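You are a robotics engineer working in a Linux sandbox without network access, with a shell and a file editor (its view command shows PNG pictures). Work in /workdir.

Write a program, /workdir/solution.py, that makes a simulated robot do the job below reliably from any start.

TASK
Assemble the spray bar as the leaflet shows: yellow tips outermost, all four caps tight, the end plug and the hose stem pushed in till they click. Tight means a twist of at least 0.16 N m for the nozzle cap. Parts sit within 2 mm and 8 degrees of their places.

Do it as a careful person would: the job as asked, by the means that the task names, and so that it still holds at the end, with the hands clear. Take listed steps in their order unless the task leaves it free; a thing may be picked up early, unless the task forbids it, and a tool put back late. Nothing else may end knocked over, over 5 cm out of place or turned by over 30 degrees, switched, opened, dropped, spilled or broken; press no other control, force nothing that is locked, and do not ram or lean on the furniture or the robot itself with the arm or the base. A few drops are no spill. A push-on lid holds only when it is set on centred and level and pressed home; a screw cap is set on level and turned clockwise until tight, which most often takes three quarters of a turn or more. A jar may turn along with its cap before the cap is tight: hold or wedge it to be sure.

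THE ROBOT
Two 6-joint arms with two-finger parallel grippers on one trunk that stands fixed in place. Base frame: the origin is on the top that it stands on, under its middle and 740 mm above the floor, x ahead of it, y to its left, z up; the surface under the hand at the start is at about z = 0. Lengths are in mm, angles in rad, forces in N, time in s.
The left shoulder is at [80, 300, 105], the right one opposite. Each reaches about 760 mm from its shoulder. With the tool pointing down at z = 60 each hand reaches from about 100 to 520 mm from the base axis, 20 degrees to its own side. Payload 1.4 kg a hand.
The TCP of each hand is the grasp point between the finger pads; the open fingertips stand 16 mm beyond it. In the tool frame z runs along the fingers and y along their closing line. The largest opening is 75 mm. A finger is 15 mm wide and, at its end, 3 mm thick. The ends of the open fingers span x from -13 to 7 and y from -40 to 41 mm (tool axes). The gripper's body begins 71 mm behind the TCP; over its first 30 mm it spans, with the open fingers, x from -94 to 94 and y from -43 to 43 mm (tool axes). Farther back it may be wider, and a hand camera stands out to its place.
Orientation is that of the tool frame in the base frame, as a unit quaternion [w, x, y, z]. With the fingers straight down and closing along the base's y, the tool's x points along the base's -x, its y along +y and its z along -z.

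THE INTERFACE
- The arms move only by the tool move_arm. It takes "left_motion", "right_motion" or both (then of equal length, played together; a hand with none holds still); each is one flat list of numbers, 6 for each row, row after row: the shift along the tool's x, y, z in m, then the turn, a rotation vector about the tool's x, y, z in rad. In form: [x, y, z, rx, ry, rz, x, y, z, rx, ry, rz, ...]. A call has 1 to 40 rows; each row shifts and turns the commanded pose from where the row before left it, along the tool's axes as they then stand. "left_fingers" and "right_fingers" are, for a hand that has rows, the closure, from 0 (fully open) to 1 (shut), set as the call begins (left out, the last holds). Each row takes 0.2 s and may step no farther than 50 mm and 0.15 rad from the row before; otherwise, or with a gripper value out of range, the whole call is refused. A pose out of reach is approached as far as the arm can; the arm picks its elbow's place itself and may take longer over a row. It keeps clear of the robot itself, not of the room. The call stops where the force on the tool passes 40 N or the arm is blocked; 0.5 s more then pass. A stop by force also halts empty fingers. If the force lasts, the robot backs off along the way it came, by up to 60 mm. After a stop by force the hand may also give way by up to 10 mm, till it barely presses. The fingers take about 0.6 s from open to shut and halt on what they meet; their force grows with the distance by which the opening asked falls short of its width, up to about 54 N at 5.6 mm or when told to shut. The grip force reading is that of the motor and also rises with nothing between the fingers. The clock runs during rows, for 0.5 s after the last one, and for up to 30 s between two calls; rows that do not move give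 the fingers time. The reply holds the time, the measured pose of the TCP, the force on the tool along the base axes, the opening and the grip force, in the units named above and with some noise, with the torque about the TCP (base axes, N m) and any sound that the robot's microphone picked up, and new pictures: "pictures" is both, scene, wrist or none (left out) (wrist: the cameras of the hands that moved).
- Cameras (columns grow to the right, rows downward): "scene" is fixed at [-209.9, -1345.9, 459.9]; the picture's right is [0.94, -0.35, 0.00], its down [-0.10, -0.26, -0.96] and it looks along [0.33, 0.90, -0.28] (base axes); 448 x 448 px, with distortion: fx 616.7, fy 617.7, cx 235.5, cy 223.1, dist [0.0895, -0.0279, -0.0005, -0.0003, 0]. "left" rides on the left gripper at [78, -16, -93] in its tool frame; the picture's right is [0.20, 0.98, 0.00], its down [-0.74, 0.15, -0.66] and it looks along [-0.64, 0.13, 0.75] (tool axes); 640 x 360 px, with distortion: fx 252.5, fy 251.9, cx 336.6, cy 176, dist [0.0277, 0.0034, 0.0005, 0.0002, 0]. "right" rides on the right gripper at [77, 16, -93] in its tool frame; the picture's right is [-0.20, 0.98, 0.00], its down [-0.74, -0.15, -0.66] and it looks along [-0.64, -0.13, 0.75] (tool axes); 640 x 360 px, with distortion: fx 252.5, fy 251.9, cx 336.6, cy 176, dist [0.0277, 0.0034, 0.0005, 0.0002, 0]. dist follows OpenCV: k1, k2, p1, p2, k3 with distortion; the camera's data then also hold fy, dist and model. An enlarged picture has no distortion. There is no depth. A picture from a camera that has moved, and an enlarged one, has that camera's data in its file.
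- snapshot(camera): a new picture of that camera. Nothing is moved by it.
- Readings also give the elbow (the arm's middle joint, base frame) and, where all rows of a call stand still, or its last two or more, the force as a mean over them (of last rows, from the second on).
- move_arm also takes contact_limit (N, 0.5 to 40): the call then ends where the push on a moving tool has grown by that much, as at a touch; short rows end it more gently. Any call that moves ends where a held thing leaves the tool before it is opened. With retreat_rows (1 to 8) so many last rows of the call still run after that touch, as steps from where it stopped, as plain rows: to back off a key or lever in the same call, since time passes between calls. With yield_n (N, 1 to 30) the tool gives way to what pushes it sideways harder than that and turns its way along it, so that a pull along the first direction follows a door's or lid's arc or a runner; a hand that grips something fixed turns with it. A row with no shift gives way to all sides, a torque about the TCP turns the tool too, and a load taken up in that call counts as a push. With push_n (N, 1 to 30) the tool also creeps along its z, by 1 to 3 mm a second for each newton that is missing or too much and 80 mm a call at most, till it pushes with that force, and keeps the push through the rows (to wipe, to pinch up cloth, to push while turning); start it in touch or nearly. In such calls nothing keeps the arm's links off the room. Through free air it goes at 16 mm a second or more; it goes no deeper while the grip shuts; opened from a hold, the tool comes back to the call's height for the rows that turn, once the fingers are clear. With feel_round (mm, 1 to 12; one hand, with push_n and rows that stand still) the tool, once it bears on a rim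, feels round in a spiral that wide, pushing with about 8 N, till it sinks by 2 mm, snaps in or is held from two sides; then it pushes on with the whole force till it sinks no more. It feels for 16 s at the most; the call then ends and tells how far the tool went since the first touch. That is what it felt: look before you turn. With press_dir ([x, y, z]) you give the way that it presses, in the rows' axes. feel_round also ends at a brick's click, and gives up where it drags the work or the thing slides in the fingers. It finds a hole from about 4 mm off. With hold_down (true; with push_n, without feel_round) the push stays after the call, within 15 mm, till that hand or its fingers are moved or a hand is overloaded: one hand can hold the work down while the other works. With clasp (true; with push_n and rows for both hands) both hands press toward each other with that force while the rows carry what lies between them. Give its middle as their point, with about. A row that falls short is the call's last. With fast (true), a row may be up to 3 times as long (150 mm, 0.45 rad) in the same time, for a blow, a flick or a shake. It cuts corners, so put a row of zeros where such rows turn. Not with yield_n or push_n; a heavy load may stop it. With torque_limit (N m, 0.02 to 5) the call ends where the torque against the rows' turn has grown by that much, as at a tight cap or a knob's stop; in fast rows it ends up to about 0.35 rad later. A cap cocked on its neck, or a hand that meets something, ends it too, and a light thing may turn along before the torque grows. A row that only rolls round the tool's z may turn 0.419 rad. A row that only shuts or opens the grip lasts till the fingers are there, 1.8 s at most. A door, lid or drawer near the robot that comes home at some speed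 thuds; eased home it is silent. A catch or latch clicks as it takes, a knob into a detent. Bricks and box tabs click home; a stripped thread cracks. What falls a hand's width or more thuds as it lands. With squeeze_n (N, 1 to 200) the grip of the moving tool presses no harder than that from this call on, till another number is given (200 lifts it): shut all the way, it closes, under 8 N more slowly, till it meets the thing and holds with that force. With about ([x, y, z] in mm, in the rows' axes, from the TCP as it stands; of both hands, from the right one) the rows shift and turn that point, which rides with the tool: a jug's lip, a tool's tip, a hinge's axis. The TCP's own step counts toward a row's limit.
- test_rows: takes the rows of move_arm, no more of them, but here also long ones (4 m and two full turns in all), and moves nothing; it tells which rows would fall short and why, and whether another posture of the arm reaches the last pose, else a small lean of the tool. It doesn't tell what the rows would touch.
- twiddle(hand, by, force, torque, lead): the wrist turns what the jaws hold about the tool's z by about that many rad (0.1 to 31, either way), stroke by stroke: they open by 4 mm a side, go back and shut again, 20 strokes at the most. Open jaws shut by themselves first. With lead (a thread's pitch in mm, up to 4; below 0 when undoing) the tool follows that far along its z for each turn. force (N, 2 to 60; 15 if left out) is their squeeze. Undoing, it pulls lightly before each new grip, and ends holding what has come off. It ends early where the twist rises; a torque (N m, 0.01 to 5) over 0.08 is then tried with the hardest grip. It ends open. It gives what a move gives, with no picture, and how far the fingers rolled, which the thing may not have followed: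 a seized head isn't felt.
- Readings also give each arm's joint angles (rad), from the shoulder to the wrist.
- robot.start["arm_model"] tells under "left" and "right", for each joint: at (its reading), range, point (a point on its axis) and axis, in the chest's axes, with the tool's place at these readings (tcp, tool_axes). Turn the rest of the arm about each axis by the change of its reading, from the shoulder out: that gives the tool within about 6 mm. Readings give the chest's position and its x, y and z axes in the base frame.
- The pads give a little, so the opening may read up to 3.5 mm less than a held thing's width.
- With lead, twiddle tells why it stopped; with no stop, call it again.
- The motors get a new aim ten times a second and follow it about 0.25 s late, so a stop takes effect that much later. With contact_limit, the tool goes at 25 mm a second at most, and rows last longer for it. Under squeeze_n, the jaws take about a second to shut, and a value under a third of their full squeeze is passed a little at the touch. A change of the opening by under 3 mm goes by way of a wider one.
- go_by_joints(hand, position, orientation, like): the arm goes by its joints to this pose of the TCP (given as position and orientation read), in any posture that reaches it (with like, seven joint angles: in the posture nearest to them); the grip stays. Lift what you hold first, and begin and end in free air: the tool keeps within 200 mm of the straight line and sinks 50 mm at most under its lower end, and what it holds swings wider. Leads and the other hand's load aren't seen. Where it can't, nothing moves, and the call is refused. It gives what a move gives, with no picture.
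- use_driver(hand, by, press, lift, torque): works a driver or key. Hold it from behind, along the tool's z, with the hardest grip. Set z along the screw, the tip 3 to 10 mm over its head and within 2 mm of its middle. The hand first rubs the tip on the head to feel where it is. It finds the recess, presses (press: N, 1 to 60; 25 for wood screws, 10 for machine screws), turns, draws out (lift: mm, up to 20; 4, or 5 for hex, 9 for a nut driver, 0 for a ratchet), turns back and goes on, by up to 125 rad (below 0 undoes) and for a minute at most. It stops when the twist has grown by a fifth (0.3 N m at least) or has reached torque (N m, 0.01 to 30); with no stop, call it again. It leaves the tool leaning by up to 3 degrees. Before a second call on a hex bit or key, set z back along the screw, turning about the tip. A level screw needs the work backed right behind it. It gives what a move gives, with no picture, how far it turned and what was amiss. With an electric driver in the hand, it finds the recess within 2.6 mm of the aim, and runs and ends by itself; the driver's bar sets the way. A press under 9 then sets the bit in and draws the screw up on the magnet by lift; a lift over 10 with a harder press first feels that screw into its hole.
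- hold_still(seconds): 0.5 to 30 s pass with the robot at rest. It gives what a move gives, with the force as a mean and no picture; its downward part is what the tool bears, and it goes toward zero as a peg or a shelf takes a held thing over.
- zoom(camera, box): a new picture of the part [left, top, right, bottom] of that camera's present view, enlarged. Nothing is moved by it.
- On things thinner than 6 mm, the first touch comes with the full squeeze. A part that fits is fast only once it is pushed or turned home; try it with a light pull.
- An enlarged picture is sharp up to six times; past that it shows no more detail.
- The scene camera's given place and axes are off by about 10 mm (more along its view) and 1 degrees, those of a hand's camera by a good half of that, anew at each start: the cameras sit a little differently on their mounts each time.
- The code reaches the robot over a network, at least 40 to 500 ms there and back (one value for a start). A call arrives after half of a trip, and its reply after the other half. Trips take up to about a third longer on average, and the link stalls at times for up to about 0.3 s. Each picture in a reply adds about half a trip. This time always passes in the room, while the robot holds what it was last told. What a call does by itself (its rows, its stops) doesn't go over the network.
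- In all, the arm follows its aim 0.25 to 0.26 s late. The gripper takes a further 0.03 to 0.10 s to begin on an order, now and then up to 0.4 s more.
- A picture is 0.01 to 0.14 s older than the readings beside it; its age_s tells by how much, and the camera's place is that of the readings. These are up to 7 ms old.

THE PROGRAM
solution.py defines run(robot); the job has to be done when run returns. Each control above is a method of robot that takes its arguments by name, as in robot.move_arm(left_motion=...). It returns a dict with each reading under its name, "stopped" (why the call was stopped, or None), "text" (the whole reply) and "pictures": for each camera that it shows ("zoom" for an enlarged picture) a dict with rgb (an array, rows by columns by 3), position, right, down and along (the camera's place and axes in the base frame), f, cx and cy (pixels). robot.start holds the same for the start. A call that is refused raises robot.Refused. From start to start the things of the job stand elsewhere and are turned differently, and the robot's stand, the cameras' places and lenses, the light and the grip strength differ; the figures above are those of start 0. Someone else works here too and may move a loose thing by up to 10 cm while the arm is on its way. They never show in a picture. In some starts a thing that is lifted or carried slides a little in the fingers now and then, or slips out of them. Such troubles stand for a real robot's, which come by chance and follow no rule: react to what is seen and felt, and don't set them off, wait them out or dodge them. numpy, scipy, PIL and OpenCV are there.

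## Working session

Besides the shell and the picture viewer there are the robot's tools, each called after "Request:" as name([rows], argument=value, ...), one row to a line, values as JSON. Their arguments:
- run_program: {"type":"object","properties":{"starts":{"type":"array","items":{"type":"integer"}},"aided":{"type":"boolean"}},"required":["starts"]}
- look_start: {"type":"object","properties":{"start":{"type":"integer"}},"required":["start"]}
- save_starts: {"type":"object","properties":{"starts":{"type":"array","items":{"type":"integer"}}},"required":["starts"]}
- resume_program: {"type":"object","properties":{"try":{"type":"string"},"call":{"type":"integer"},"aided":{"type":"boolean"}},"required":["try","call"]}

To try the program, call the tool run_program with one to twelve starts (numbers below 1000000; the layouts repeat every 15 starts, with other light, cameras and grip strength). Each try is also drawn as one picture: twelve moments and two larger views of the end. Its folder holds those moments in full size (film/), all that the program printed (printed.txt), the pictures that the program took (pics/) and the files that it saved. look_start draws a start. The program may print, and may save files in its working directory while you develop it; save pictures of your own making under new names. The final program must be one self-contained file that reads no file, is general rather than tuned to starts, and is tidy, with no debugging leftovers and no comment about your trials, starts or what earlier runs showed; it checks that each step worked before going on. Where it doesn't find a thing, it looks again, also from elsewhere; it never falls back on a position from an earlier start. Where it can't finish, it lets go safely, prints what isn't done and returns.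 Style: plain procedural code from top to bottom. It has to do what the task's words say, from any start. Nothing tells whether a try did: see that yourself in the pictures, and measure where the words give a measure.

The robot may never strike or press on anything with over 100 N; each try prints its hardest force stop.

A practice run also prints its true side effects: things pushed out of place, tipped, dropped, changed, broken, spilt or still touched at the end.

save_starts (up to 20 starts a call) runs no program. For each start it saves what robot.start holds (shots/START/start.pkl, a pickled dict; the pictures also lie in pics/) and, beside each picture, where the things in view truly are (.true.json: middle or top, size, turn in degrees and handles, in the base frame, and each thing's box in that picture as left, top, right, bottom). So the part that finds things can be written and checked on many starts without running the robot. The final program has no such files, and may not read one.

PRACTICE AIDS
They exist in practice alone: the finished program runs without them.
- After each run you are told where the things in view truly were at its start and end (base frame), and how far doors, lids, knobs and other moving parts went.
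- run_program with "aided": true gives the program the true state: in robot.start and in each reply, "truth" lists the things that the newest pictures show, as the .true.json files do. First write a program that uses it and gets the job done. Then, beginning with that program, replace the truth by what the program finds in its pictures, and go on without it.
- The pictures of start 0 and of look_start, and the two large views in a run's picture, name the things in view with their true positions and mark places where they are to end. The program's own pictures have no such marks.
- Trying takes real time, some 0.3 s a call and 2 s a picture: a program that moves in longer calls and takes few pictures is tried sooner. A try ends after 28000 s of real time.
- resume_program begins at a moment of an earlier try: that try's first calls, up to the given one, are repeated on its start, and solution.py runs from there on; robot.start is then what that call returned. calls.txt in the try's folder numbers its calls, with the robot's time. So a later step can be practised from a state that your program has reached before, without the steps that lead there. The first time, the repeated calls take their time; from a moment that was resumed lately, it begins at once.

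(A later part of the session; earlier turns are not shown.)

```bash
cd /workdir; cat src/35_spots.py src/40_calibration.py src/45_map.py src/50_motion.py src/55_room.py
```

```text
def colour_masks(view):
    if 'masks' not in view['cache']:
        hue, full, bright = cv2.split(cv2.cvtColor(cv2.GaussianBlur(view['rgb'], (0, 0), 0.6), cv2.COLOR_RGB2HSV))
        lit = bright > 0.1
        view['cache']['masks'] = {
            'green': lit & (hue > 100) & (hue < 170) & (full > 0.3),
            'red': lit & ((hue > 340) | (hue < 10)) & (full > 0.45),
            'orange': lit & (hue >= 10) & (hue < 26) & (full > 0.55),
            'gold': (bright > 0.2) & (hue >= 26) & (hue < 62) & (full > 0.4),
            'blue': lit & (hue > 205) & (hue < 240) & (full > 0.5)}
        view['cache']['hue'], view['cache']['full'] = hue, full
    return view['cache']['masks']


def colour_blobs(view):
    """Patches of the parts' colours: colour, middle (pixels), area (pixels), outline, whether wholly in view."""
    found = []
    for colour, mask in colour_masks(view).items():
        for contour in cv2.findContours(mask.astype(np.uint8), cv2.RETR_EXTERNAL, cv2.CHAIN_APPROX_NONE)[0]:
            if len(contour) < 12:
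                continue
            left, top, wide, high = cv2.boundingRect(contour)
            window = (slice(top, top + high), slice(left, left + wide))
            filled = np.zeros((high, wide), np.uint8)
            cv2.drawContours(filled, [contour], -1, 1, -1, offset=(-left, -top))
            own = (filled > 0) & mask[window]
            hue, full = np.median(view['cache']['hue'][window][own]), np.percentile(view['cache']['full'][window][own], 70)
            name = colour if colour != 'gold' else 'yellow' if (hue - 41) / 5 + (full - 0.7) / 0.12 > 0 else 'brass'
            rows, columns = np.nonzero(filled)
            found.append(dict(colour=name, pixel=np.array([columns.mean() + left, rows.mean() + top]), area=len(rows), hue=hue, full=full,
                              contour=contour[:, 0].astype(float), whole=bool(in_picture(view, contour[:, 0], 0).all())))
    return found


def blob_size(view, blob, z):
    """The square root of a blob's area in mm, were it at height z."""
    ray = sight(view, blob['pixel'])
    return np.sqrt(blob['area']) * norm(on_level(view, blob['pixel'], z) - view['place']) / view['f'][0] / norm(ray) ** 1.5


# ---------------------------------------------------------------- calibration
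# The readings come from the motors. Per arm, these numbers turn them into the true pose of the hand:
# joint offsets (6), sag per N m of gravity (5), shift of the arm (3), its tilt (2), shift and turn of the
# camera on its mount (3 + 3).

CAMERA_PLACE = {'left': np.array([77.8, -16., -94.2]), 'right': np.array([76.7, 16., -91.4])}
ERROR_SD = np.r_[[0.009] * 3, [0.04] * 3, 0.0007, 0.0007, [0.005] * 3, 10., 4., 3., [0.006] * 2, [5.] * 3, [0.008] * 3]
SAG, SHIFT, TILT, MOUNT, MOUNT_TURN = slice(6, 11), slice(11, 14), slice(14, 16), slice(16, 19), slice(19, 22)


def camera_axes(hand):
    s = SIDE[hand]
    given = np.array([[0.203 * s, 0.979, 0.], [-0.7385, 0.153 * s, -0.657], [-0.643, 0.1335 * s, 0.754]])
    return Rotation.from_matrix(given.T).as_matrix()


def joint_lines(hand, q):
    """A point on each joint's axis, the axes, and the torque that gravity puts on each joint (N m)."""
    shoulder, elbow, wrist, neck, _, axes = arm_chain(hand, q)
    across = rot_z(q[0])[:, 1]
    points = np.array([arm_foot(hand), shoulder, elbow, wrist, neck, neck])
    lines = np.array([UP, across, across, across, rot_z(q[0]) @ rot_y(q[1] + q[2] + q[3])[:, 0], axes[:, 2]])
    weights = np.array([12., 10., 4., 4., 8.])
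    centres = np.array([(shoulder + elbow) / 2, (elbow + wrist) / 2, wrist, neck, neck + axes @ [10., 0., 60.]])
    torque = [lines[j] @ np.cross(weights[k:] @ (centres[k:] - points[j]), -UP) / 1000
              for j, k in enumerate((0, 0, 1, 3, 4, 4))]
    return points, lines, np.array(torque)


def true_hand(hand, errors, q):
    """The true pose of the hand at the read joint angles q."""
    position, axes = forward(hand, q + errors[:6] + np.r_[0, errors[SAG]] * joint_lines(hand, q)[2])
    tilt = turn(np.r_[errors[TILT], 0])
    return arm_foot(hand) + tilt @ (position - arm_foot(hand)) + errors[SHIFT], tilt @ axes


def true_camera(hand, errors, q):
    position, axes = true_hand(hand, errors, q)
    return position + axes @ (CAMERA_PLACE[hand] + errors[MOUNT]), axes @ turn(errors[MOUNT_TURN]) @ camera_axes(hand)


def camera_slopes(hand, q):
    """How the camera shifts and turns (two 3 x n matrices) with each of the arm's errors."""
    points, lines, torque = joint_lines(hand, q)
    position, axes = forward(hand, q)
    place = position + axes @ CAMERA_PLACE[hand]
    shift, spin = np.zeros((3, len(ERROR_SD))), np.zeros((3, len(ERROR_SD)))
    shift[:, :6], spin[:, :6] = np.cross(lines, place - points).T, lines.T
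    shift[:, SAG], spin[:, SAG] = shift[:, 1:6] * torque[1:], spin[:, 1:6] * torque[1:]
    shift[:, SHIFT] = np.eye(3)
    shift[:, TILT], spin[:, TILT] = np.cross(np.eye(3)[:2], place - arm_foot(hand)).T, np.eye(3)[:, :2]
    shift[:, MOUNT], spin[:, MOUNT_TURN] = axes, axes
    return shift, spin




# ---------------------------------------------------------------- the map
# Coloured patches seen from many sides give both the arms' errors and the places of things.

SPOT = {'green': (26., 10., 24.), 'red': (11.5, 10., 24.), 'yellow': (11.5, 10., 24.), 'orange': (11., 17., 34.),
        'blue': (11., 17., 38.), 'brass': (64.5, 17., 34.)}


def spots_of(view):
    """The blobs of a view that have the size of a part or a socket, each with the way the camera looks at it."""
    spots = []
    for blob in colour_blobs(view):
        height, least, most = SPOT[blob['colour']]
        ray = unit(sight(view, blob['pixel']))
        if blob['whole'] and (view['axes'] @ ray)[2] < -0.4 and least < blob_size(view, blob, height) < most:
            spots.append(dict(colour=blob['colour'], ray=ray, view=view, blob=blob))
    return spots


def settle_views(errors, views):
    for view in views:
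        view['place'], view['axes'] = true_camera(view['hand'], errors[view['hand']], view['q'])


def error_columns(hand):
    return slice(0, len(ERROR_SD)) if hand == 'left' else slice(len(ERROR_SD), 2 * len(ERROR_SD))


def riding_slope(view, point):
    """How a point that rides with the camera moves with the errors of both arms."""
    shift, spin = view['slopes']
    slope = np.zeros((3, 2 * len(ERROR_SD)))
    slope[:, error_columns(view['hand'])] = shift + np.cross(spin.T, point - view['place']).T
    return slope


def spot_place(spot):
    view = spot['view']
    ray = view['axes'] @ spot['ray']
    return view['place'] + ray * (SPOT[spot['colour']][0] - view['place'][2]) / ray[2]


def rough_errors(views, spots):
    """The errors that draw like-coloured spots of different views together."""
    errors = np.zeros(2 * len(ERROR_SD))
    weight = np.tile(1 / ERROR_SD ** 2, 2)
    pairs = np.array([[a['colour'] == b['colour'] and a['view'] is not b['view'] for a in spots] for b in spots])
    for tolerance in (25, 25, 18, 14, 10, 8, 6, 5, 4, 4):
        settle_views({hand: errors[error_columns(hand)] for hand in SIDE}, views)
        places = np.array([spot_place(spot) for spot in spots])
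        rays = places - [spot['view']['place'] for spot in spots]
        slopes = np.array([(np.eye(3) - np.outer(ray, UP) / ray[2])[:2] @ riding_slope(spot['view'], place)
                           for spot, place, ray in zip(spots, places, rays)])
        pull = pairs * np.exp(-0.5 * (np.linalg.norm(places[:, None] - places, axis=2) / tolerance) ** 2)
        total = np.sqrt(pull.sum(1) + 1)
        pull = pull / np.outer(total, total) / (0.3 * tolerance) ** 2
        net = np.diag(pull.sum(1)) - pull
        errors -= np.linalg.solve(sum(slopes[:, k].T @ net @ slopes[:, k] for k in (0, 1)) + np.diag(weight),
                                  sum(slopes[:, k].T @ net @ places[:, k] for k in (0, 1)) + weight * errors)
    return {hand: errors[error_columns(hand)] for hand in SIDE}


def gather(spots, reach=9.):
    """Groups of like-coloured spots that fall on one place, the best attested first."""
    places = np.array([spot_place(spot) for spot in spots])
    near = (np.linalg.norm(places[:, None] - places, axis=2) < reach) & [[a['colour'] == b['colour'] for a in spots] for b in spots]
    groups = []
    while near.any():
        members = near[near.sum(1).argmax()].copy()
        groups.append([spot for spot, member in zip(spots, members) if member])
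        near[members], near[:, members] = False, False
    return groups


def sighting(view, point, info):
    """A point as that view sees it: its place and its information matrix in the camera's axes."""
    return dict(hand=view['hand'], q=view['q'], slopes=view['slopes'], point=(point - view['place']) @ view['axes'],
                info=view['axes'].T @ info @ view['axes'])


def mark_of(group):
    """A landmark from a group of spots."""
    colour, sightings = group[0]['colour'], []
    for spot in group:
        place, view = spot_place(spot), spot['view']
        sd = np.hypot(0.6, 0.002 * norm(place - view['place'])) * (1 if colour in ('green', 'red', 'yellow') else 2.5)
        ray = view['axes'] @ spot['ray']
        sightings.append(sighting(view, place, (np.eye(3) - np.outer(ray, ray)) / sd ** 2))
    return dict(colour=colour, position=np.median([spot_place(spot) for spot in group], 0), height=SPOT[colour][0],
                height_sd=4. if colour == 'brass' else 1., sightings=sightings)


def adjust(job, rounds):
    """Improve the arms' errors and the landmarks together, from all sightings."""
    size = 2 * len(ERROR_SD)
    for _ in range(rounds):
        errors = np.r_[job['errors']['left'], job['errors']['right']]
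        weight = np.concatenate([1 / job['prior'][hand][1] ** 2 for hand in SIDE])
        normal, pull = np.diag(weight), weight * (np.concatenate([job['prior'][hand][0] for hand in SIDE]) - errors)
        cameras, steps = {}, []
        for mark in job['marks']:
            sink = (mark['height'] - mark['position'][2]) / mark['height_sd']
            own = np.diag([1e-4, 1e-4, 1 / mark['height_sd'] ** 2 / (1 + sink * sink / 9) ** 2 + 1e-4])
            own_pull, cross = own @ UP * sink * mark['height_sd'], np.zeros((size, 3))
            for seen in mark['sightings']:
                if id(seen['q']) not in cameras:
                    cameras[id(seen['q'])] = true_camera(seen['hand'], job['errors'][seen['hand']], seen['q'])
                place, axes = cameras[id(seen['q'])]
                miss, info = place + axes @ seen['point'] - mark['position'], axes @ seen['info'] @ axes.T
                info = info / (1 + miss @ info @ miss / 9) ** 2
                slope = riding_slope(dict(seen, place=place), mark['position'])
                normal, pull = normal + slope.T @ info @ slope, pull - slope.T @ info @ miss
                own, own_pull, cross = own + info, own_pull + info @ miss, cross + slope.T @ info
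            mark['spread'] = np.linalg.inv(own)
            normal, pull = normal - cross @ mark['spread'] @ cross.T, pull + cross @ mark['spread'] @ own_pull
            steps.append((own_pull, cross))
        change = np.linalg.solve(normal, pull)
        job['errors'] = {hand: (errors + change)[error_columns(hand)] for hand in SIDE}
        for mark, (own_pull, cross) in zip(job['marks'], steps):
            mark['position'] = mark['position'] + mark['spread'] @ (own_pull + cross.T @ change)


def measure_mount(job, hand, views):
    """Find the camera's true place on the hand from the outline of the open fingers, which all views share."""
    errors = job['errors'][hand]
    place, axes = CAMERA_PLACE[hand] + errors[MOUNT], turn(errors[MOUNT_TURN]) @ camera_axes(hand)
    steady = np.percentile([view['rgb'] for view in views if view['hand'] == hand], 75, axis=0).astype(np.float32)
    view = dict(views[0], rgb=steady, place=place, axes=axes, cache={})
    rail = [box_piece((-100, 12), (-90, 90), (-70, -45))]
    fit = fit_shape(view, [(finger_shape(75.), 'black', -45, 16)], np.zeros(3), np.eye(3), 4., 0.004, 8., rail)
    if fit['match'] > 0.7:
        mean, sd = job['prior'][hand]
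        mean[MOUNT], sd[MOUNT] = fit['axes'].T @ (place - fit['position']) - CAMERA_PLACE[hand], 0.5
        mean[MOUNT_TURN], sd[MOUNT_TURN] = turn_vector(fit['axes'].T @ turn(errors[MOUNT_TURN])), 0.003
    return fit['match']


# ---------------------------------------------------------------- moving and looking

def call(job, control, **arguments):
    job['reply'] = getattr(job['robot'], control)(**arguments)
    return job['reply']


def joints_now(job, hand):
    return inverse(hand, *read_pose(job['reply'], hand), -1.)


def hand_pose(job, hand):
    return true_hand(hand, job['errors'][hand], joints_now(job, hand))


def joints_for(job, hand, position, axes, margin=0.02):
    """The readings at which the hand truly has that pose, or None if it is out of reach."""
    errors = job['errors'][hand]
    level = turn(np.r_[errors[TILT], 0]).T
    q = inverse(hand, arm_foot(hand) + level @ (position - errors[SHIFT] - arm_foot(hand)), level @ axes, -0.2)
    if q is None:
        return None
    q = q - errors[:6]
    if np.any(q < JOINT_LOW + margin) or np.any(q > JOINT_HIGH - margin):
        return None
    return q - np.r_[0, errors[SAG]] * joint_lines(hand, q)[2]


def rows_along(hand, path):
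    poses = [forward(hand, q) for q in path]
    return np.array([np.r_[a[1].T @ (b[0] - a[0]) / 1000, turn_vector(a[1].T @ b[1])] for a, b in zip(poses, poses[1:])])


def sweep(hand, start, end, count=1):
    """Joint angles from start to end, easing in and out, in steps that make allowed rows."""
    while True:
        share = np.linspace(0, 1, count + 1)[:, None]
        path = start + (end - start) * (0.5 * share + 0.25 - 0.25 * np.cos(np.pi * share))
        rows = rows_along(hand, path)
        excess = max(np.linalg.norm(rows[:, :3], axis=1).max() / 0.045, np.linalg.norm(rows[:, 3:], axis=1).max() / 0.14)
        if excess <= 1:
            return list(path)
        count = max(count + 1, int(count * excess))


def play(job, paths, rest=3, pictures='none', **options):
    """Take each hand along its joint angles, then let it come to rest."""
    rows = {hand: np.vstack([rows_along(hand, path), np.zeros((rest, 6))]) for hand, path in paths.items()}
    count = max(map(len, rows.values()))
    for first in range(0, count, 40):
        motions = {hand + '_motion': np.vstack([r, np.zeros((count - len(r), 6))])[first:first + 40].ravel().tolist()
                   for hand, r in rows.items()}
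        reply = call(job, 'move_arm', pictures=pictures if first + 40 >= count else 'none', **motions, **options)
        if reply['stopped']:
            break
    return reply


def given_pose(picture):
    axes = np.array([picture['right'], picture['down'], picture['along']], float).T
    return np.array(picture['position'], float), Rotation.from_matrix(axes).as_matrix()


def view_of(job, hand, picture, white=None):
    """A picture, white-balanced, with the true pose of the camera that took it."""
    q = inverse(hand, *holding_at(job['mount'][hand], *given_pose(picture)), -1.)
    white = white_of(picture['rgb']) if white is None else white
    view = dict(hand=hand, q=q, slopes=camera_slopes(hand, q), white=white, cache={},
                rgb=picture['rgb'].astype(np.float32) * np.float32(0.6 / white),
                f=np.array([picture['f'], picture.get('fy', picture['f'])], float),
                centre=np.array([picture['cx'], picture['cy']], float), dist=np.array(picture.get('dist', np.zeros(5)), float))
    settle_views(job['errors'], [view])
    return view


def camera_now(job, hand):
    place, axes = true_camera(hand, job['errors'][hand], joints_now(job, hand))
    return dict(job['lens'][hand], place=place, axes=axes)


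def close_up(job, hand, points, border=6.):
    """An enlarged view of these points, with a border in mm around them."""
    camera = camera_now(job, hand)
    pixels = project(camera, points)
    half = np.ptp(pixels, axis=0) / 2 + border * camera['f'][0] / norm(np.mean(points, 0) - camera['place'])
    half = np.clip(max(half[0], half[1] * 16 / 9), 54, 320) * np.array([1, 9 / 16])
    middle = np.clip((pixels.min(0) + pixels.max(0)) / 2, half, [640, 360] - half)
    reply = job['robot'].zoom(camera=hand, box=[int(round(v)) for v in np.r_[middle - half, middle + half]])
    return view_of(job, hand, reply['pictures']['zoom'], camera['white'])


# ---------------------------------------------------------------- keeping clear
# A solid is a box whose edges along z are rounded: middle, axes, half sizes, radius.

def block(origin, axes, x, y, z, radius=1.):
    low, high = np.array([x, y, z], float).T
    return origin + axes @ (low + high) / 2, axes, (high - low) / 2 - [radius, radius, 0], radius


def post(origin, axes, radius, low, high):
    return block(origin, axes, (-radius, radius), (-radius, radius), (low, high), radius)


def fixed_solids(job):
    """The table, the robot's pole and feet, the bar with its racks, and the leaflet."""
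    zero, square = np.zeros(3), np.eye(3)
    solids = [block(zero, square, (-900, 900), (-1500, 1500), (-200, 0)), post(zero, square, 48, 0, 900)]
    for hand in SIDE:
        foot = (arm_foot(hand) + job['errors'][hand][SHIFT]) * [1, 1, 0]
        solids += [block(foot, square, (-37, 37), (-101, 101), (-50, 4)), post(foot, square, 46, 0, 140)]
    bar = job['bar']
    solids += [block(*bar, (-31, 31), (-124, 124), (-50, 7)), block(*bar, (-12.5, 12.5), (-150, 150), (27.5, 52.5))]
    solids.append(post(bar[0] + 40 * UP, bar[1] @ rot_x(HALF), 11.2, -165.5, 165.5))
    solids += [post(bar[0] + bar[1] @ place, square, 12, -24, 0) for place in SOCKET_PLACES]
    for side, height in ((1, 28), (-1, 16)):
        solids += [block(*bar, (-22, 22), (78 * side - 6, 78 * side + 6), (0, 59)),
                   block(*bar, (-136, -104), (125 * side - 92, 125 * side + 92), (-50, height)),
                   block(*bar, (-132, -108), (125 * side - 114, 125 * side + 114), (-50, 5))]
    return solids + [block(*job['leaflet'], (-4, 150), (-216, 216), (-20, 335))]


def part_solids(part):
    if not part['known'] and (part['kind'] == 'cap' or not is_upright(part)):
        return [post(middle_of(part) * [1, 1, 0], np.eye(3), 21 if part['kind'] == 'cap' else 27, 0, 22)]
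    solids = []
    for piece in SHAPE[part['kind']]:
        low, high = piece.min(0), piece.max(0)
        radius = np.linalg.norm(piece[:, :2], axis=1).max()
        solids.append(block(part['position'], part['axes'], *zip(low, high)) if len(piece) == 8
                      else post(part['position'], part['axes'], radius, low[2], high[2]))
    return solids


def room(job, without=None):
    """All solids but those of one part, as arrays."""
    solids = fixed_solids(job) + [s for part in job['parts'] if part is not without for s in part_solids(part)]
    return [np.array(column) for column in zip(*solids)]


def distances(solids, points):
    middle, axes, half, radius = solids
    over = np.abs((points[None] - middle[:, None]) @ axes) - half[:, None]
    flat = np.hypot(np.maximum(over[..., 0], 0), np.maximum(over[..., 1], 0)) - radius[:, None]
    return np.hypot(np.maximum(flat, 0), np.maximum(over[..., 2], 0)) + np.minimum(np.maximum(flat, over[..., 2]), 0)


def clearance(solids, balls):
    """The least gap between the solids and these balls (x, y, z, radius)."""
    middle = balls[:, :3].mean(0)
    span = (np.linalg.norm(balls[:, :3] - middle, axis=1) + balls[:, 3]).max()
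    near = distances(solids, middle[None])[:, 0] < span + 40
    return min(40., (distances([column[near] for column in solids], balls[:, :3]) - balls[:, 3]).min(initial=40.))


def finger_balls():
    balls = []
    for z in (16, 12, 7, 1, -6, -13, -23, -34, -46, -58):
        front, thick = (np.interp(-z, [-cut[0] for cut in FINGER], [cut[k] for cut in FINGER]) for k in (1, 3))
        back = np.interp(-z, (-16, 12.9, 71), (-6.3, -30, -92))
        spare = max(0., -z) / 12
        for x in np.linspace(back, front, int((front - back) / (4 + 2 * spare)) + 2):
            balls += [(x, 0, z, spare), (x, np.interp(x, (back, front), (min(thick, 8), thick)), z, spare)]
    return np.array(balls)


FINGER_BALLS = finger_balls()
BODY_BALLS = np.array([(x, y, -80, 24) for x in (-76, -40, -4) for y in (-42, 0, 42)]
                      + [(-44, 0, -120, 38), (-44, 0, -166, 40), (20, 0, -112, 18), (52, 0, -112, 18)], float)


def hand_balls(hand, opening, held=None):
    """The hand, and what it holds, as balls in the tool's frame."""
    finger = FINGER_BALLS + [0, opening / 2, 0, 0]
    balls = [finger, finger * [1, -1, 1, 1], BODY_BALLS, [(86, -16 * SIDE[hand], -102, 27)]]
    if held:
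        steps = np.arange(4, LENGTH[held['kind']], 7)[:, None]
        position, axes = held['in hand']
        balls.append(np.c_[position + steps * axes[:, 2], np.full(len(steps), 21. if held['kind'] == 'cap' else 11.)])
    return np.vstack(balls)


def arm_clearance(job, solids, hand, q, balls):
    """The least gap round an arm at the joint angles q."""
    errors = job['errors'][hand]
    position, axes = true_hand(hand, errors, q)
    _, elbow, wrist, neck, _, _ = arm_chain(hand, q + errors[:6])
    across = rot_z(q[0]) @ rot_y(q[1] + q[2] + q[3])[:, 0]
    links = np.array([neck - 70 * across, neck, wrist, (2 * wrist + elbow) / 3, (wrist + 2 * elbow) / 3])
    return clearance(solids, np.vstack([np.c_[balls[:, :3] @ axes.T + position, balls[:, 3]],
                                        np.c_[links + errors[SHIFT], np.full(len(links), 42.)]]))


# Shoulder, elbow and wrist angles that carry the hand high over the table.
DETOURS = ((0.2, 1.35, 1.45), (-0.3, 1.7, 1.45), (-0.9, 2.3, 1.45), (0.4, 1.0, 1.2))


def way_clearance(job, solids, hand, stops, balls):
    path = [q for a, b in zip(stops, stops[1:]) for q in np.linspace(a, b, int(np.abs(b - a).max() / 0.04) + 2)[1:]]
    return min(arm_clearance(job, solids, hand, q, balls) for q in path)


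def way_to(job, hand, goal, opening):
    """Joint angles that lead to the goal clear of everything, directly or else over the top."""
    held, start = job['held'][hand], joints_now(job, hand)
    solids, balls = room(job, held), hand_balls(hand, opening, held)
    wanted = min(22., min(arm_clearance(job, solids, hand, q, balls) for q in (start, goal)) - 2)
    ways = [[start, goal]]
    for detour in DETOURS:
        first, last = (np.r_[q[0], detour, HALF, q[5]] for q in (start, goal))
        ways += [[start, (first + last) / 2, goal], [start, last, goal], [start, first, goal], [start, first, last, goal]]
    best = (-np.inf, None)
    for stops in ways:
        best = max(best, (way_clearance(job, solids, hand, stops, balls), stops), key=lambda pair: pair[0])
        if best[0] >= wanted:
            break
    stops = best[1]
    return [start] + [q for a, b in zip(stops, stops[1:]) for q in sweep(hand, a, b)[1:]]
```

```bash
cd /workdir; cat src/60_survey.py src/62_find.py src/65_identify.py
```

```text
# ---------------------------------------------------------------- survey
# Joint angles of the right arm; the left arm takes their mirror images, half a round later.

RAISED = np.array([0, 0.2, 1.35, 1.45, HALF, 0])
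PARKED = np.array([-0.7, -0.3, 1.7, 1.45, HALF, 0])
ROUND = np.array([(-1.57, -0.23, 1.69, 1.42, 1.43, 1.23), (-1.41, -0.27, 1.56, 1.38, 1.3, 1.79),
                  (-1.5, -0.1, 1.6, 1.48, 0.97, 1.7), (-0.94, -0.22, 1.58, 1.21, 1.21, 1.6),
                  (-0.95, -0.1, 1.6, 1.48, 0.97, 1.7), (-0.7, -0.31, 1.64, 1.46, 1.15, 1.),
                  (-0.4, -0.1, 1.6, 1.48, 0.97, 1.7), (0.1, -0.1, 1.6, 1.48, 0.97, 1.7),
                  (0.55, -0.1, 1.6, 1.48, 0.97, 1.7), (0.95, -0.35, 1.9, 1.48, 1.12, 1.5),
                  (0.9, -0.35, 1.95, 1.45, 1.57, 0.5), (0.6, 0.1, 1.6, 1.35, 1.57, 0.),
                  (0.5, 0.35, 1.35, 1.25, 1.77, -0.8), (0.9, 0.1, 1.6, 1.3, 2.17, -1.7),
                  (0.4, 0.1, 1.6, 1.3, 2.17, -1.7), (-0.2, -0.3, 1.9, 1.45, 2.12, -1.6),
                  (-0.7, -0.3, 1.9, 1.45, 2.12, -1.6), (-0.3, 0., 1.6, 1.4, 1.57, 0.)])


def sided(hand, q):
    return q if hand == 'right' else mirrored(q)


def swing_both(job, goals, pictures='none'):
    count = max(len(sweep(hand, joints_now(job, hand), q)) for hand, q in goals.items()) - 1
    paths = {hand: sweep(hand, joints_now(job, hand), q, count) for hand, q in goals.items()}
    return play(job, paths, 3, pictures, left_fingers=0., right_fingers=0.)


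def look_round(job):
    """Wide views of the whole table; each round takes them from slightly other places."""
    shifted = ROUND + [(0., -0.18, 0.15)[job['rounds'] % 3], 0, 0, 0, 0, 0]
    job['rounds'] += 1
    views = []
    swing_both(job, {hand: RAISED for hand in SIDE})
    for right, left in zip(shifted, np.roll(shifted, len(ROUND) // 2, 0)):
        pictures = swing_both(job, {'right': right, 'left': mirrored(left)}, 'wrist').get('pictures', {})
        views += [view_of(job, hand, pictures[hand]) for hand in SIDE if hand in pictures]
    swing_both(job, {hand: sided(hand, PARKED) for hand in SIDE})
    return views


def calibrate(job, views):
    spots = [spot for view in views for spot in spots_of(view)]
    job['errors'] = rough_errors(views, spots)
    settle_views(job['errors'], views)
    job['marks'] = [mark_of(group) for group in gather(spots) if len(group) > 1]
    adjust(job, 3)
    for hand in SIDE:
        measure_mount(job, hand, views)
        own = [view for view in views if view['hand'] == hand]
        job['lens'][hand] = dict({key: own[0][key] for key in ('f', 'centre', 'dist')},
                                 white=np.median([view['white'] for view in own], 0))
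    adjust(job, 6)
    settle_views(job['errors'], views)




def past_fingers(job, view):
    """Where in a wide view the open hand itself is not in the way."""
    rows, columns = view['rgb'].shape[:2]
    free = np.pad(np.ones((rows - 4, columns - 4), np.uint8), 2)
    pose = true_hand(view['hand'], job['errors'][view['hand']], view['q'])
    for piece in placed(finger_shape(75.) + [box_piece((-100, 12), (-75, 75), (-72, -52))], *pose):
        hull = np.int32(hull_of(view, piece)[1])
        cv2.polylines(cv2.fillConvexPoly(free, hull, 0), [hull], True, 0, 8)
    return free


def table_picture(job, views, grid):
    """The brightness at a grid of points: the median over the views that look down on them past the fingers."""
    layers = []
    for view in views:
        pixels, rays = project(view, grid), grid - view['place']
        x, y = pixels.astype(np.float32).transpose(2, 0, 1)
        grey = cv2.remap(-tint(view, 'black'), x, y, cv2.INTER_LINEAR)
        free = cv2.remap(past_fingers(job, view), x, y, cv2.INTER_NEAREST) > 0
        steep = -rays[..., 2] > 0.6 * np.linalg.norm(rays, axis=2)
        layers.append(np.where(free & steep & (rays @ view['axes'][:, 2] > 30), grey, np.float32(9)))
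    layers = np.sort(layers, axis=0)
    count = (layers < 9).sum(0)
    return np.where(count > 0, np.take_along_axis(layers, count[None] // 2, 0)[0], 0.6).astype(np.float32)


def table_grid(middle, half, step, z):
    x, y = np.meshgrid(*(np.arange(m - h, m + h, step) for m, h in zip(middle, half)), indexing='ij')
    return np.dstack([x, y, np.full(x.shape, float(z))])


def find_bar(job):
    """The bar's frame, from four brass landmarks in a row, or None."""
    brass = [mark['position'] for mark in job['marks'] if mark['colour'] == 'brass' and abs(mark['position'][2] - 64) < 12]
    for a in brass:
        for b in brass:
            if b[1] > a[1] and abs(norm(b - a) - 234) < 8:
                row = [min(brass, key=lambda p: norm(p - a - (b - a) * k / 3)) for k in range(4)]
                if np.abs(np.linalg.norm(np.diff(row, axis=0), axis=1) - 78).max() < 6:
                    along = 3 * (row[3] - row[0]) + row[2] - row[1]
                    return np.mean(row, 0) * [1, 1, 0], rot_z(np.arctan2(-along[0], along[1]))
    return None


def find_leaflet(job, views):
    """The frame of the leaning leaflet: the middle of its white lower edge, z up its face."""
    grid = table_grid(job['bar'][0] + [190, 0, 0], (160, 460), 2., 0)
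    picture, best = table_picture(job, views, grid), (-np.inf,)
    centre = np.array(picture.shape[::-1]) / 2
    for angle in np.arange(-20., 20.1, 0.5):
        warp = cv2.getRotationMatrix2D(centre.tolist(), angle, 1)
        level = cv2.warpAffine(picture, warp, picture.shape[::-1], borderMode=cv2.BORDER_REPLICATE)
        step = np.clip(level[5:] + level[4:-1] - level[1:-4] - level[:-5], -0.3, 0.3)
        score = cv2.blur(step, (210, 1), borderType=cv2.BORDER_CONSTANT)
        row, column = np.unravel_index(score.argmax(), score.shape)
        best = max(best, (score.max(), angle, tuple(cv2.invertAffineTransform(warp) @ [column, row + 2., 1.])))
    return grid[0, 0] + 2 * np.array([best[2][1], best[2][0], 0]), rot_z(-np.radians(best[1])) @ rot_y(0.6)


def within_station(job, point):
    local = (point - job['bar'][0]) @ job['bar'][1]
    return abs(local[1]) < 560 and -420 < local[0] < 320 and -8 < local[2] < 50


def hits(solids, start, end):
    """Whether the line between two points runs through a solid."""
    return distances(solids, np.linspace(start, end, int(norm(end - start) / 6) + 2)).min() < 0


def coloured_parts(job, views):
    """Colour, place and number of sightings of the coloured parts on the table."""
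    solids = [np.array(column) for column in zip(*fixed_solids(job)[-1:], *(
        post(job['bar'][0] + job['bar'][1] @ place, np.eye(3), 18, -14, 26) for place in [*SOCKET_PLACES, *PORT_PLACES.values()]))]
    spots = [spot for view in views for spot in spots_of(view)
             if spot['colour'] != 'brass' and not hits(solids, view['place'], spot_place(spot))]
    found = []
    for group in gather(spots, 16.) if spots else []:
        normal, pull = np.diag([0, 0, 0.02]), 0.02 * SPOT[group[0]['colour']][0] * UP
        for spot in group:
            ray = spot['view']['axes'] @ spot['ray']
            across = np.eye(3) - np.outer(ray, ray)
            normal, pull = normal + across, pull + across @ spot['view']['place']
        place = np.linalg.solve(normal, pull)
        if within_station(job, place) and all(norm(place - other) > 16 for colour, other, _ in found if colour == group[0]['colour']):
            found.append((group[0]['colour'], place, len(group)))
    return found


def dark_parts(job, views):
    """The same for the caps, which show as dark patches away from the fixed things."""
    grid = table_grid(job['bar'][0] - [60, 0, 0], (360, 580), 2., 16)
    picture = table_picture(job, views, grid)
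    around = cv2.medianBlur(np.uint8(np.clip(cv2.dilate(picture, np.ones((9, 9))), 0.4, 0.7) * 255), 41) / 255
    dark = np.float32(np.clip((0.66 - picture / around) / 0.14, 0, 1))
    solids = [np.array(column) for column in zip(*fixed_solids(job)[1:])]
    radius = np.hypot(*np.mgrid[-15:16, -15:16]) * 2
    core, rim = (cv2.filter2D(dark, -1, np.float32(ring / ring.sum())) for ring in (radius < 13, (radius > 22) & (radius < 29)))
    score, found = core - rim, []
    for row, column in np.argwhere((score > 0.3) & (core > 0.85) & (score == cv2.dilate(score, np.ones((13, 13))))):
        place = grid[row, column] - 5 * UP
        if within_station(job, place) and distances(solids, place + np.outer([1, 8], UP)).min() > 4:
            found.append(('black', place, 10 * score[row, column]))
    return sorted(found, key=lambda cap: -cap[2])


def supposed_part(colour, place):
    """A part found in the wide views, in the attitude that it most likely has."""
    kind = KIND[colour]
    standing = kind in ('tip', 'cap') or (kind == 'filter' and place[2] > 19)
    axes = np.eye(3) if standing else rot_y(HALF)
    position = place * [1, 1, 0] if standing else place - axes[:, 2] * LENGTH[kind] / 2
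    return dict(kind=kind, colour=colour, position=position, axes=axes, known=False, place=None)


def list_parts(job, views):
    """Note the loose parts that the views show; tell whether those still needed are all among them."""
    found = coloured_parts(job, views) + dark_parts(job, views)
    found.sort(key=lambda item: (len(misses_near(job, item[1])), -item[2]))
    job['parts'], complete = [part for part in job['parts'] if part['place'] is not None], True
    for colour, places in STEPS:
        needed = len(open_places(job, colour, places))
        own = [supposed_part(colour, place) for other, place, _ in found if other == colour][:needed]
        job['parts'] += own
        complete &= len(own) == needed
        note(colour, needed, [(place.round(), round(n, 1)) for other, place, n in found if other == colour])  # DEV
    return complete


def search(job, views=()):
    """Find the loose parts, looking again from elsewhere while some are missing."""
    views = list(views) or look_round(job)
    for _ in range(2):
        if list_parts(job, views):
            break
        views += look_round(job)
    else:
        list_parts(job, views)
    job['lost'] = False


def map_station(job):
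    """Calibrate the arms and find the bar, the leaflet and the parts; tell whether the bar was found."""
    views = []
    for _ in range(3):
        views += look_round(job)
        calibrate(job, views)
        job['bar'] = find_bar(job)
        if job['bar']:
            job['leaflet'] = find_leaflet(job, views)
            search(job, views)
            return True
    return False


# ---------------------------------------------------------------- a part seen from close by

def pointing(axis):
    """Axes whose z lies along a level axis, with y level too."""
    level = unit(np.cross(UP, axis))
    return np.c_[np.cross(level, unit(axis)), level, unit(axis)]


def resting_attitudes(kind):
    """The ways that a part can rest on the table: on either end, or lying."""
    headings = np.arange(0, 2 * np.pi, np.pi / 8)
    lying = [rot_z(heading) @ rot_y(LYING_TILT[kind]) for heading in headings]
    return lying if kind in ('plug', 'stem') else [np.eye(3), rot_y(np.pi)] + lying


def silhouette(view, pieces):
    mask = np.zeros(view['rgb'].shape[:2], np.uint8)
    for piece in pieces:
        cv2.fillConvexPoly(mask, np.int32(np.round(hull_of(view, piece)[1])), 1)
    return mask > 0


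def overlap(a, b):
    return (a & b).sum() / max((a | b).sum(), 1)


def patch_near(view, colour, place, reach):
    """The mask and middle of the patch of that colour which lies nearest to the line of sight to a place."""
    least, most = SPOT[colour][1:]
    blobs = [blob for blob in colour_blobs(view)
             if blob['colour'] == colour and 0.7 * least < blob_size(view, blob, place[2]) < 1.1 * most]
    blob = min(blobs, key=lambda b: norm(on_level(view, b['pixel'], place[2]) - place), default=None)
    if blob is None or norm(on_level(view, blob['pixel'], place[2]) - place) > reach:
        return None, None
    return cv2.fillPoly(np.zeros(view['rgb'].shape[:2], np.uint8), [np.int32(blob['contour'])], 1) > 0, blob['pixel']


def mesh_evidence(view, position, axes):
    """The share of a filter's grey body that shows detail, which the bare table doesn't."""
    grey = cv2.GaussianBlur(view['rgb'].mean(2), (0, 0), 1.2)
    detail = np.hypot(*np.gradient(grey)) > 0.004
    body, ring = (silhouette(view, placed([piece], position, axes)) for piece in SHAPE['filter'])
    body &= ~ndimage.binary_dilation(ring, iterations=8)
    return detail[body].sum() / (body.sum() + 50)


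def coloured_pose(view, colour, place, hiding):
    """The pose of the coloured part near that place, standing or lying, or None."""
    mask, pixel = patch_near(view, colour, place, 35.)
    if mask is None:
        return None
    kind, shape, guesses, fits = KIND[colour], layers_of(colour)[0][0], [], []
    for axes in resting_attitudes(kind):
        middle = axes @ np.vstack(shape).mean(0)
        level = middle[2] - lowest_point(kind, axes)
        position = on_level(view, pixel, level) - middle
        drawn = np.argwhere(silhouette(view, placed(shape, position, axes)))
        if len(drawn):
            position = position + on_level(view, pixel, level) - on_level(view, drawn.mean(0)[::-1], level)
            guesses.append((overlap(mask, silhouette(view, placed(shape, position, axes))), position, axes))
    for _, position, axes in sorted(guesses, key=lambda guess: -guess[0])[:7]:
        loose = (0.005, 0.005, 0.001) if abs(axes[2, 2]) > 0.9 else (0.3, 0.02, 0.03)
        fit = fit_shape(view, layers_of(colour), position, axes, 5., loose, 3., hiding)
        fit['score'] = (fit['match'] + 2 * overlap(mask, silhouette(view, placed(shape, fit['position'], fit['axes'])))
                        - 0.01 * abs(fit['position'][2] - position[2]))
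        if kind == 'filter':
            fit['score'] += 0.5 * mesh_evidence(view, fit['position'], fit['axes'])
        fits.append(fit)
    return max(fits, key=lambda fit: fit['score'], default=None)


def cap_pose(view, place, hiding):
    """The pose of the cap near that place."""
    fits = [fit_shape(view, layers_of('black'), place * [1, 1, 0], rot_z(heading), 5., (0.005, 0.005, 0.3), 6., hiding)
            for heading in np.arange(0, np.pi, np.pi / 8)]
    return max(fits, key=lambda fit: fit['match'])


def own_fingers(job, view):
    hand = view['hand']
    return placed(finger_shape(job['reply'][hand + '_width']), *true_hand(hand, job['errors'][hand], view['q']))


def examine(job, hand, part):
    """Find how the part lies; tell whether it was there."""
    place = middle_of(part)
    view = close_up(job, hand, place + (LENGTH[part['kind']] / 2 + 6) * np.vstack([np.eye(3), -np.eye(3)]), 16.)
    fingers = own_fingers(job, view)
    fit = cap_pose(view, place, fingers) if part['kind'] == 'cap' else coloured_pose(view, part['colour'], place, fingers)
    show(view, 'examine', fit and [(layers_of(part['colour']), fit)])  # DEV
    note(' examined', fit and (fit['position'], fit['axes'][:, 2], round(fit['match'], 2)), truth_near(job, place))  # DEV
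    if fit is None or fit['match'] < 0.55:
        return False
    part.update(position=fit['position'], axes=fit['axes'], known=True)
    return True


def refit(job, hand, part):
    """Measure again a part whose pose is nearly known; tell whether it was there."""
    layers = layers_of(part['colour'])[:None if part['place'] is None else 1]
    view = close_up(job, hand, np.vstack(placed(SHAPE[part['kind']], part['position'], part['axes'])))
    loose = (0.004, 0.004, 0.15 if part['kind'] == 'cap' else 0.02)
    for reach in (3.5, 7.):
        fit = fit_shape(view, layers, part['position'], part['axes'], 3., loose, reach, own_fingers(job, view))
        if fit['match'] > 0.55:
            part.update(position=fit['position'], axes=fit['axes'])
            break
    show(view, 'refit', [(layers, fit)])  # DEV
    return fit['match'] > 0.55
```

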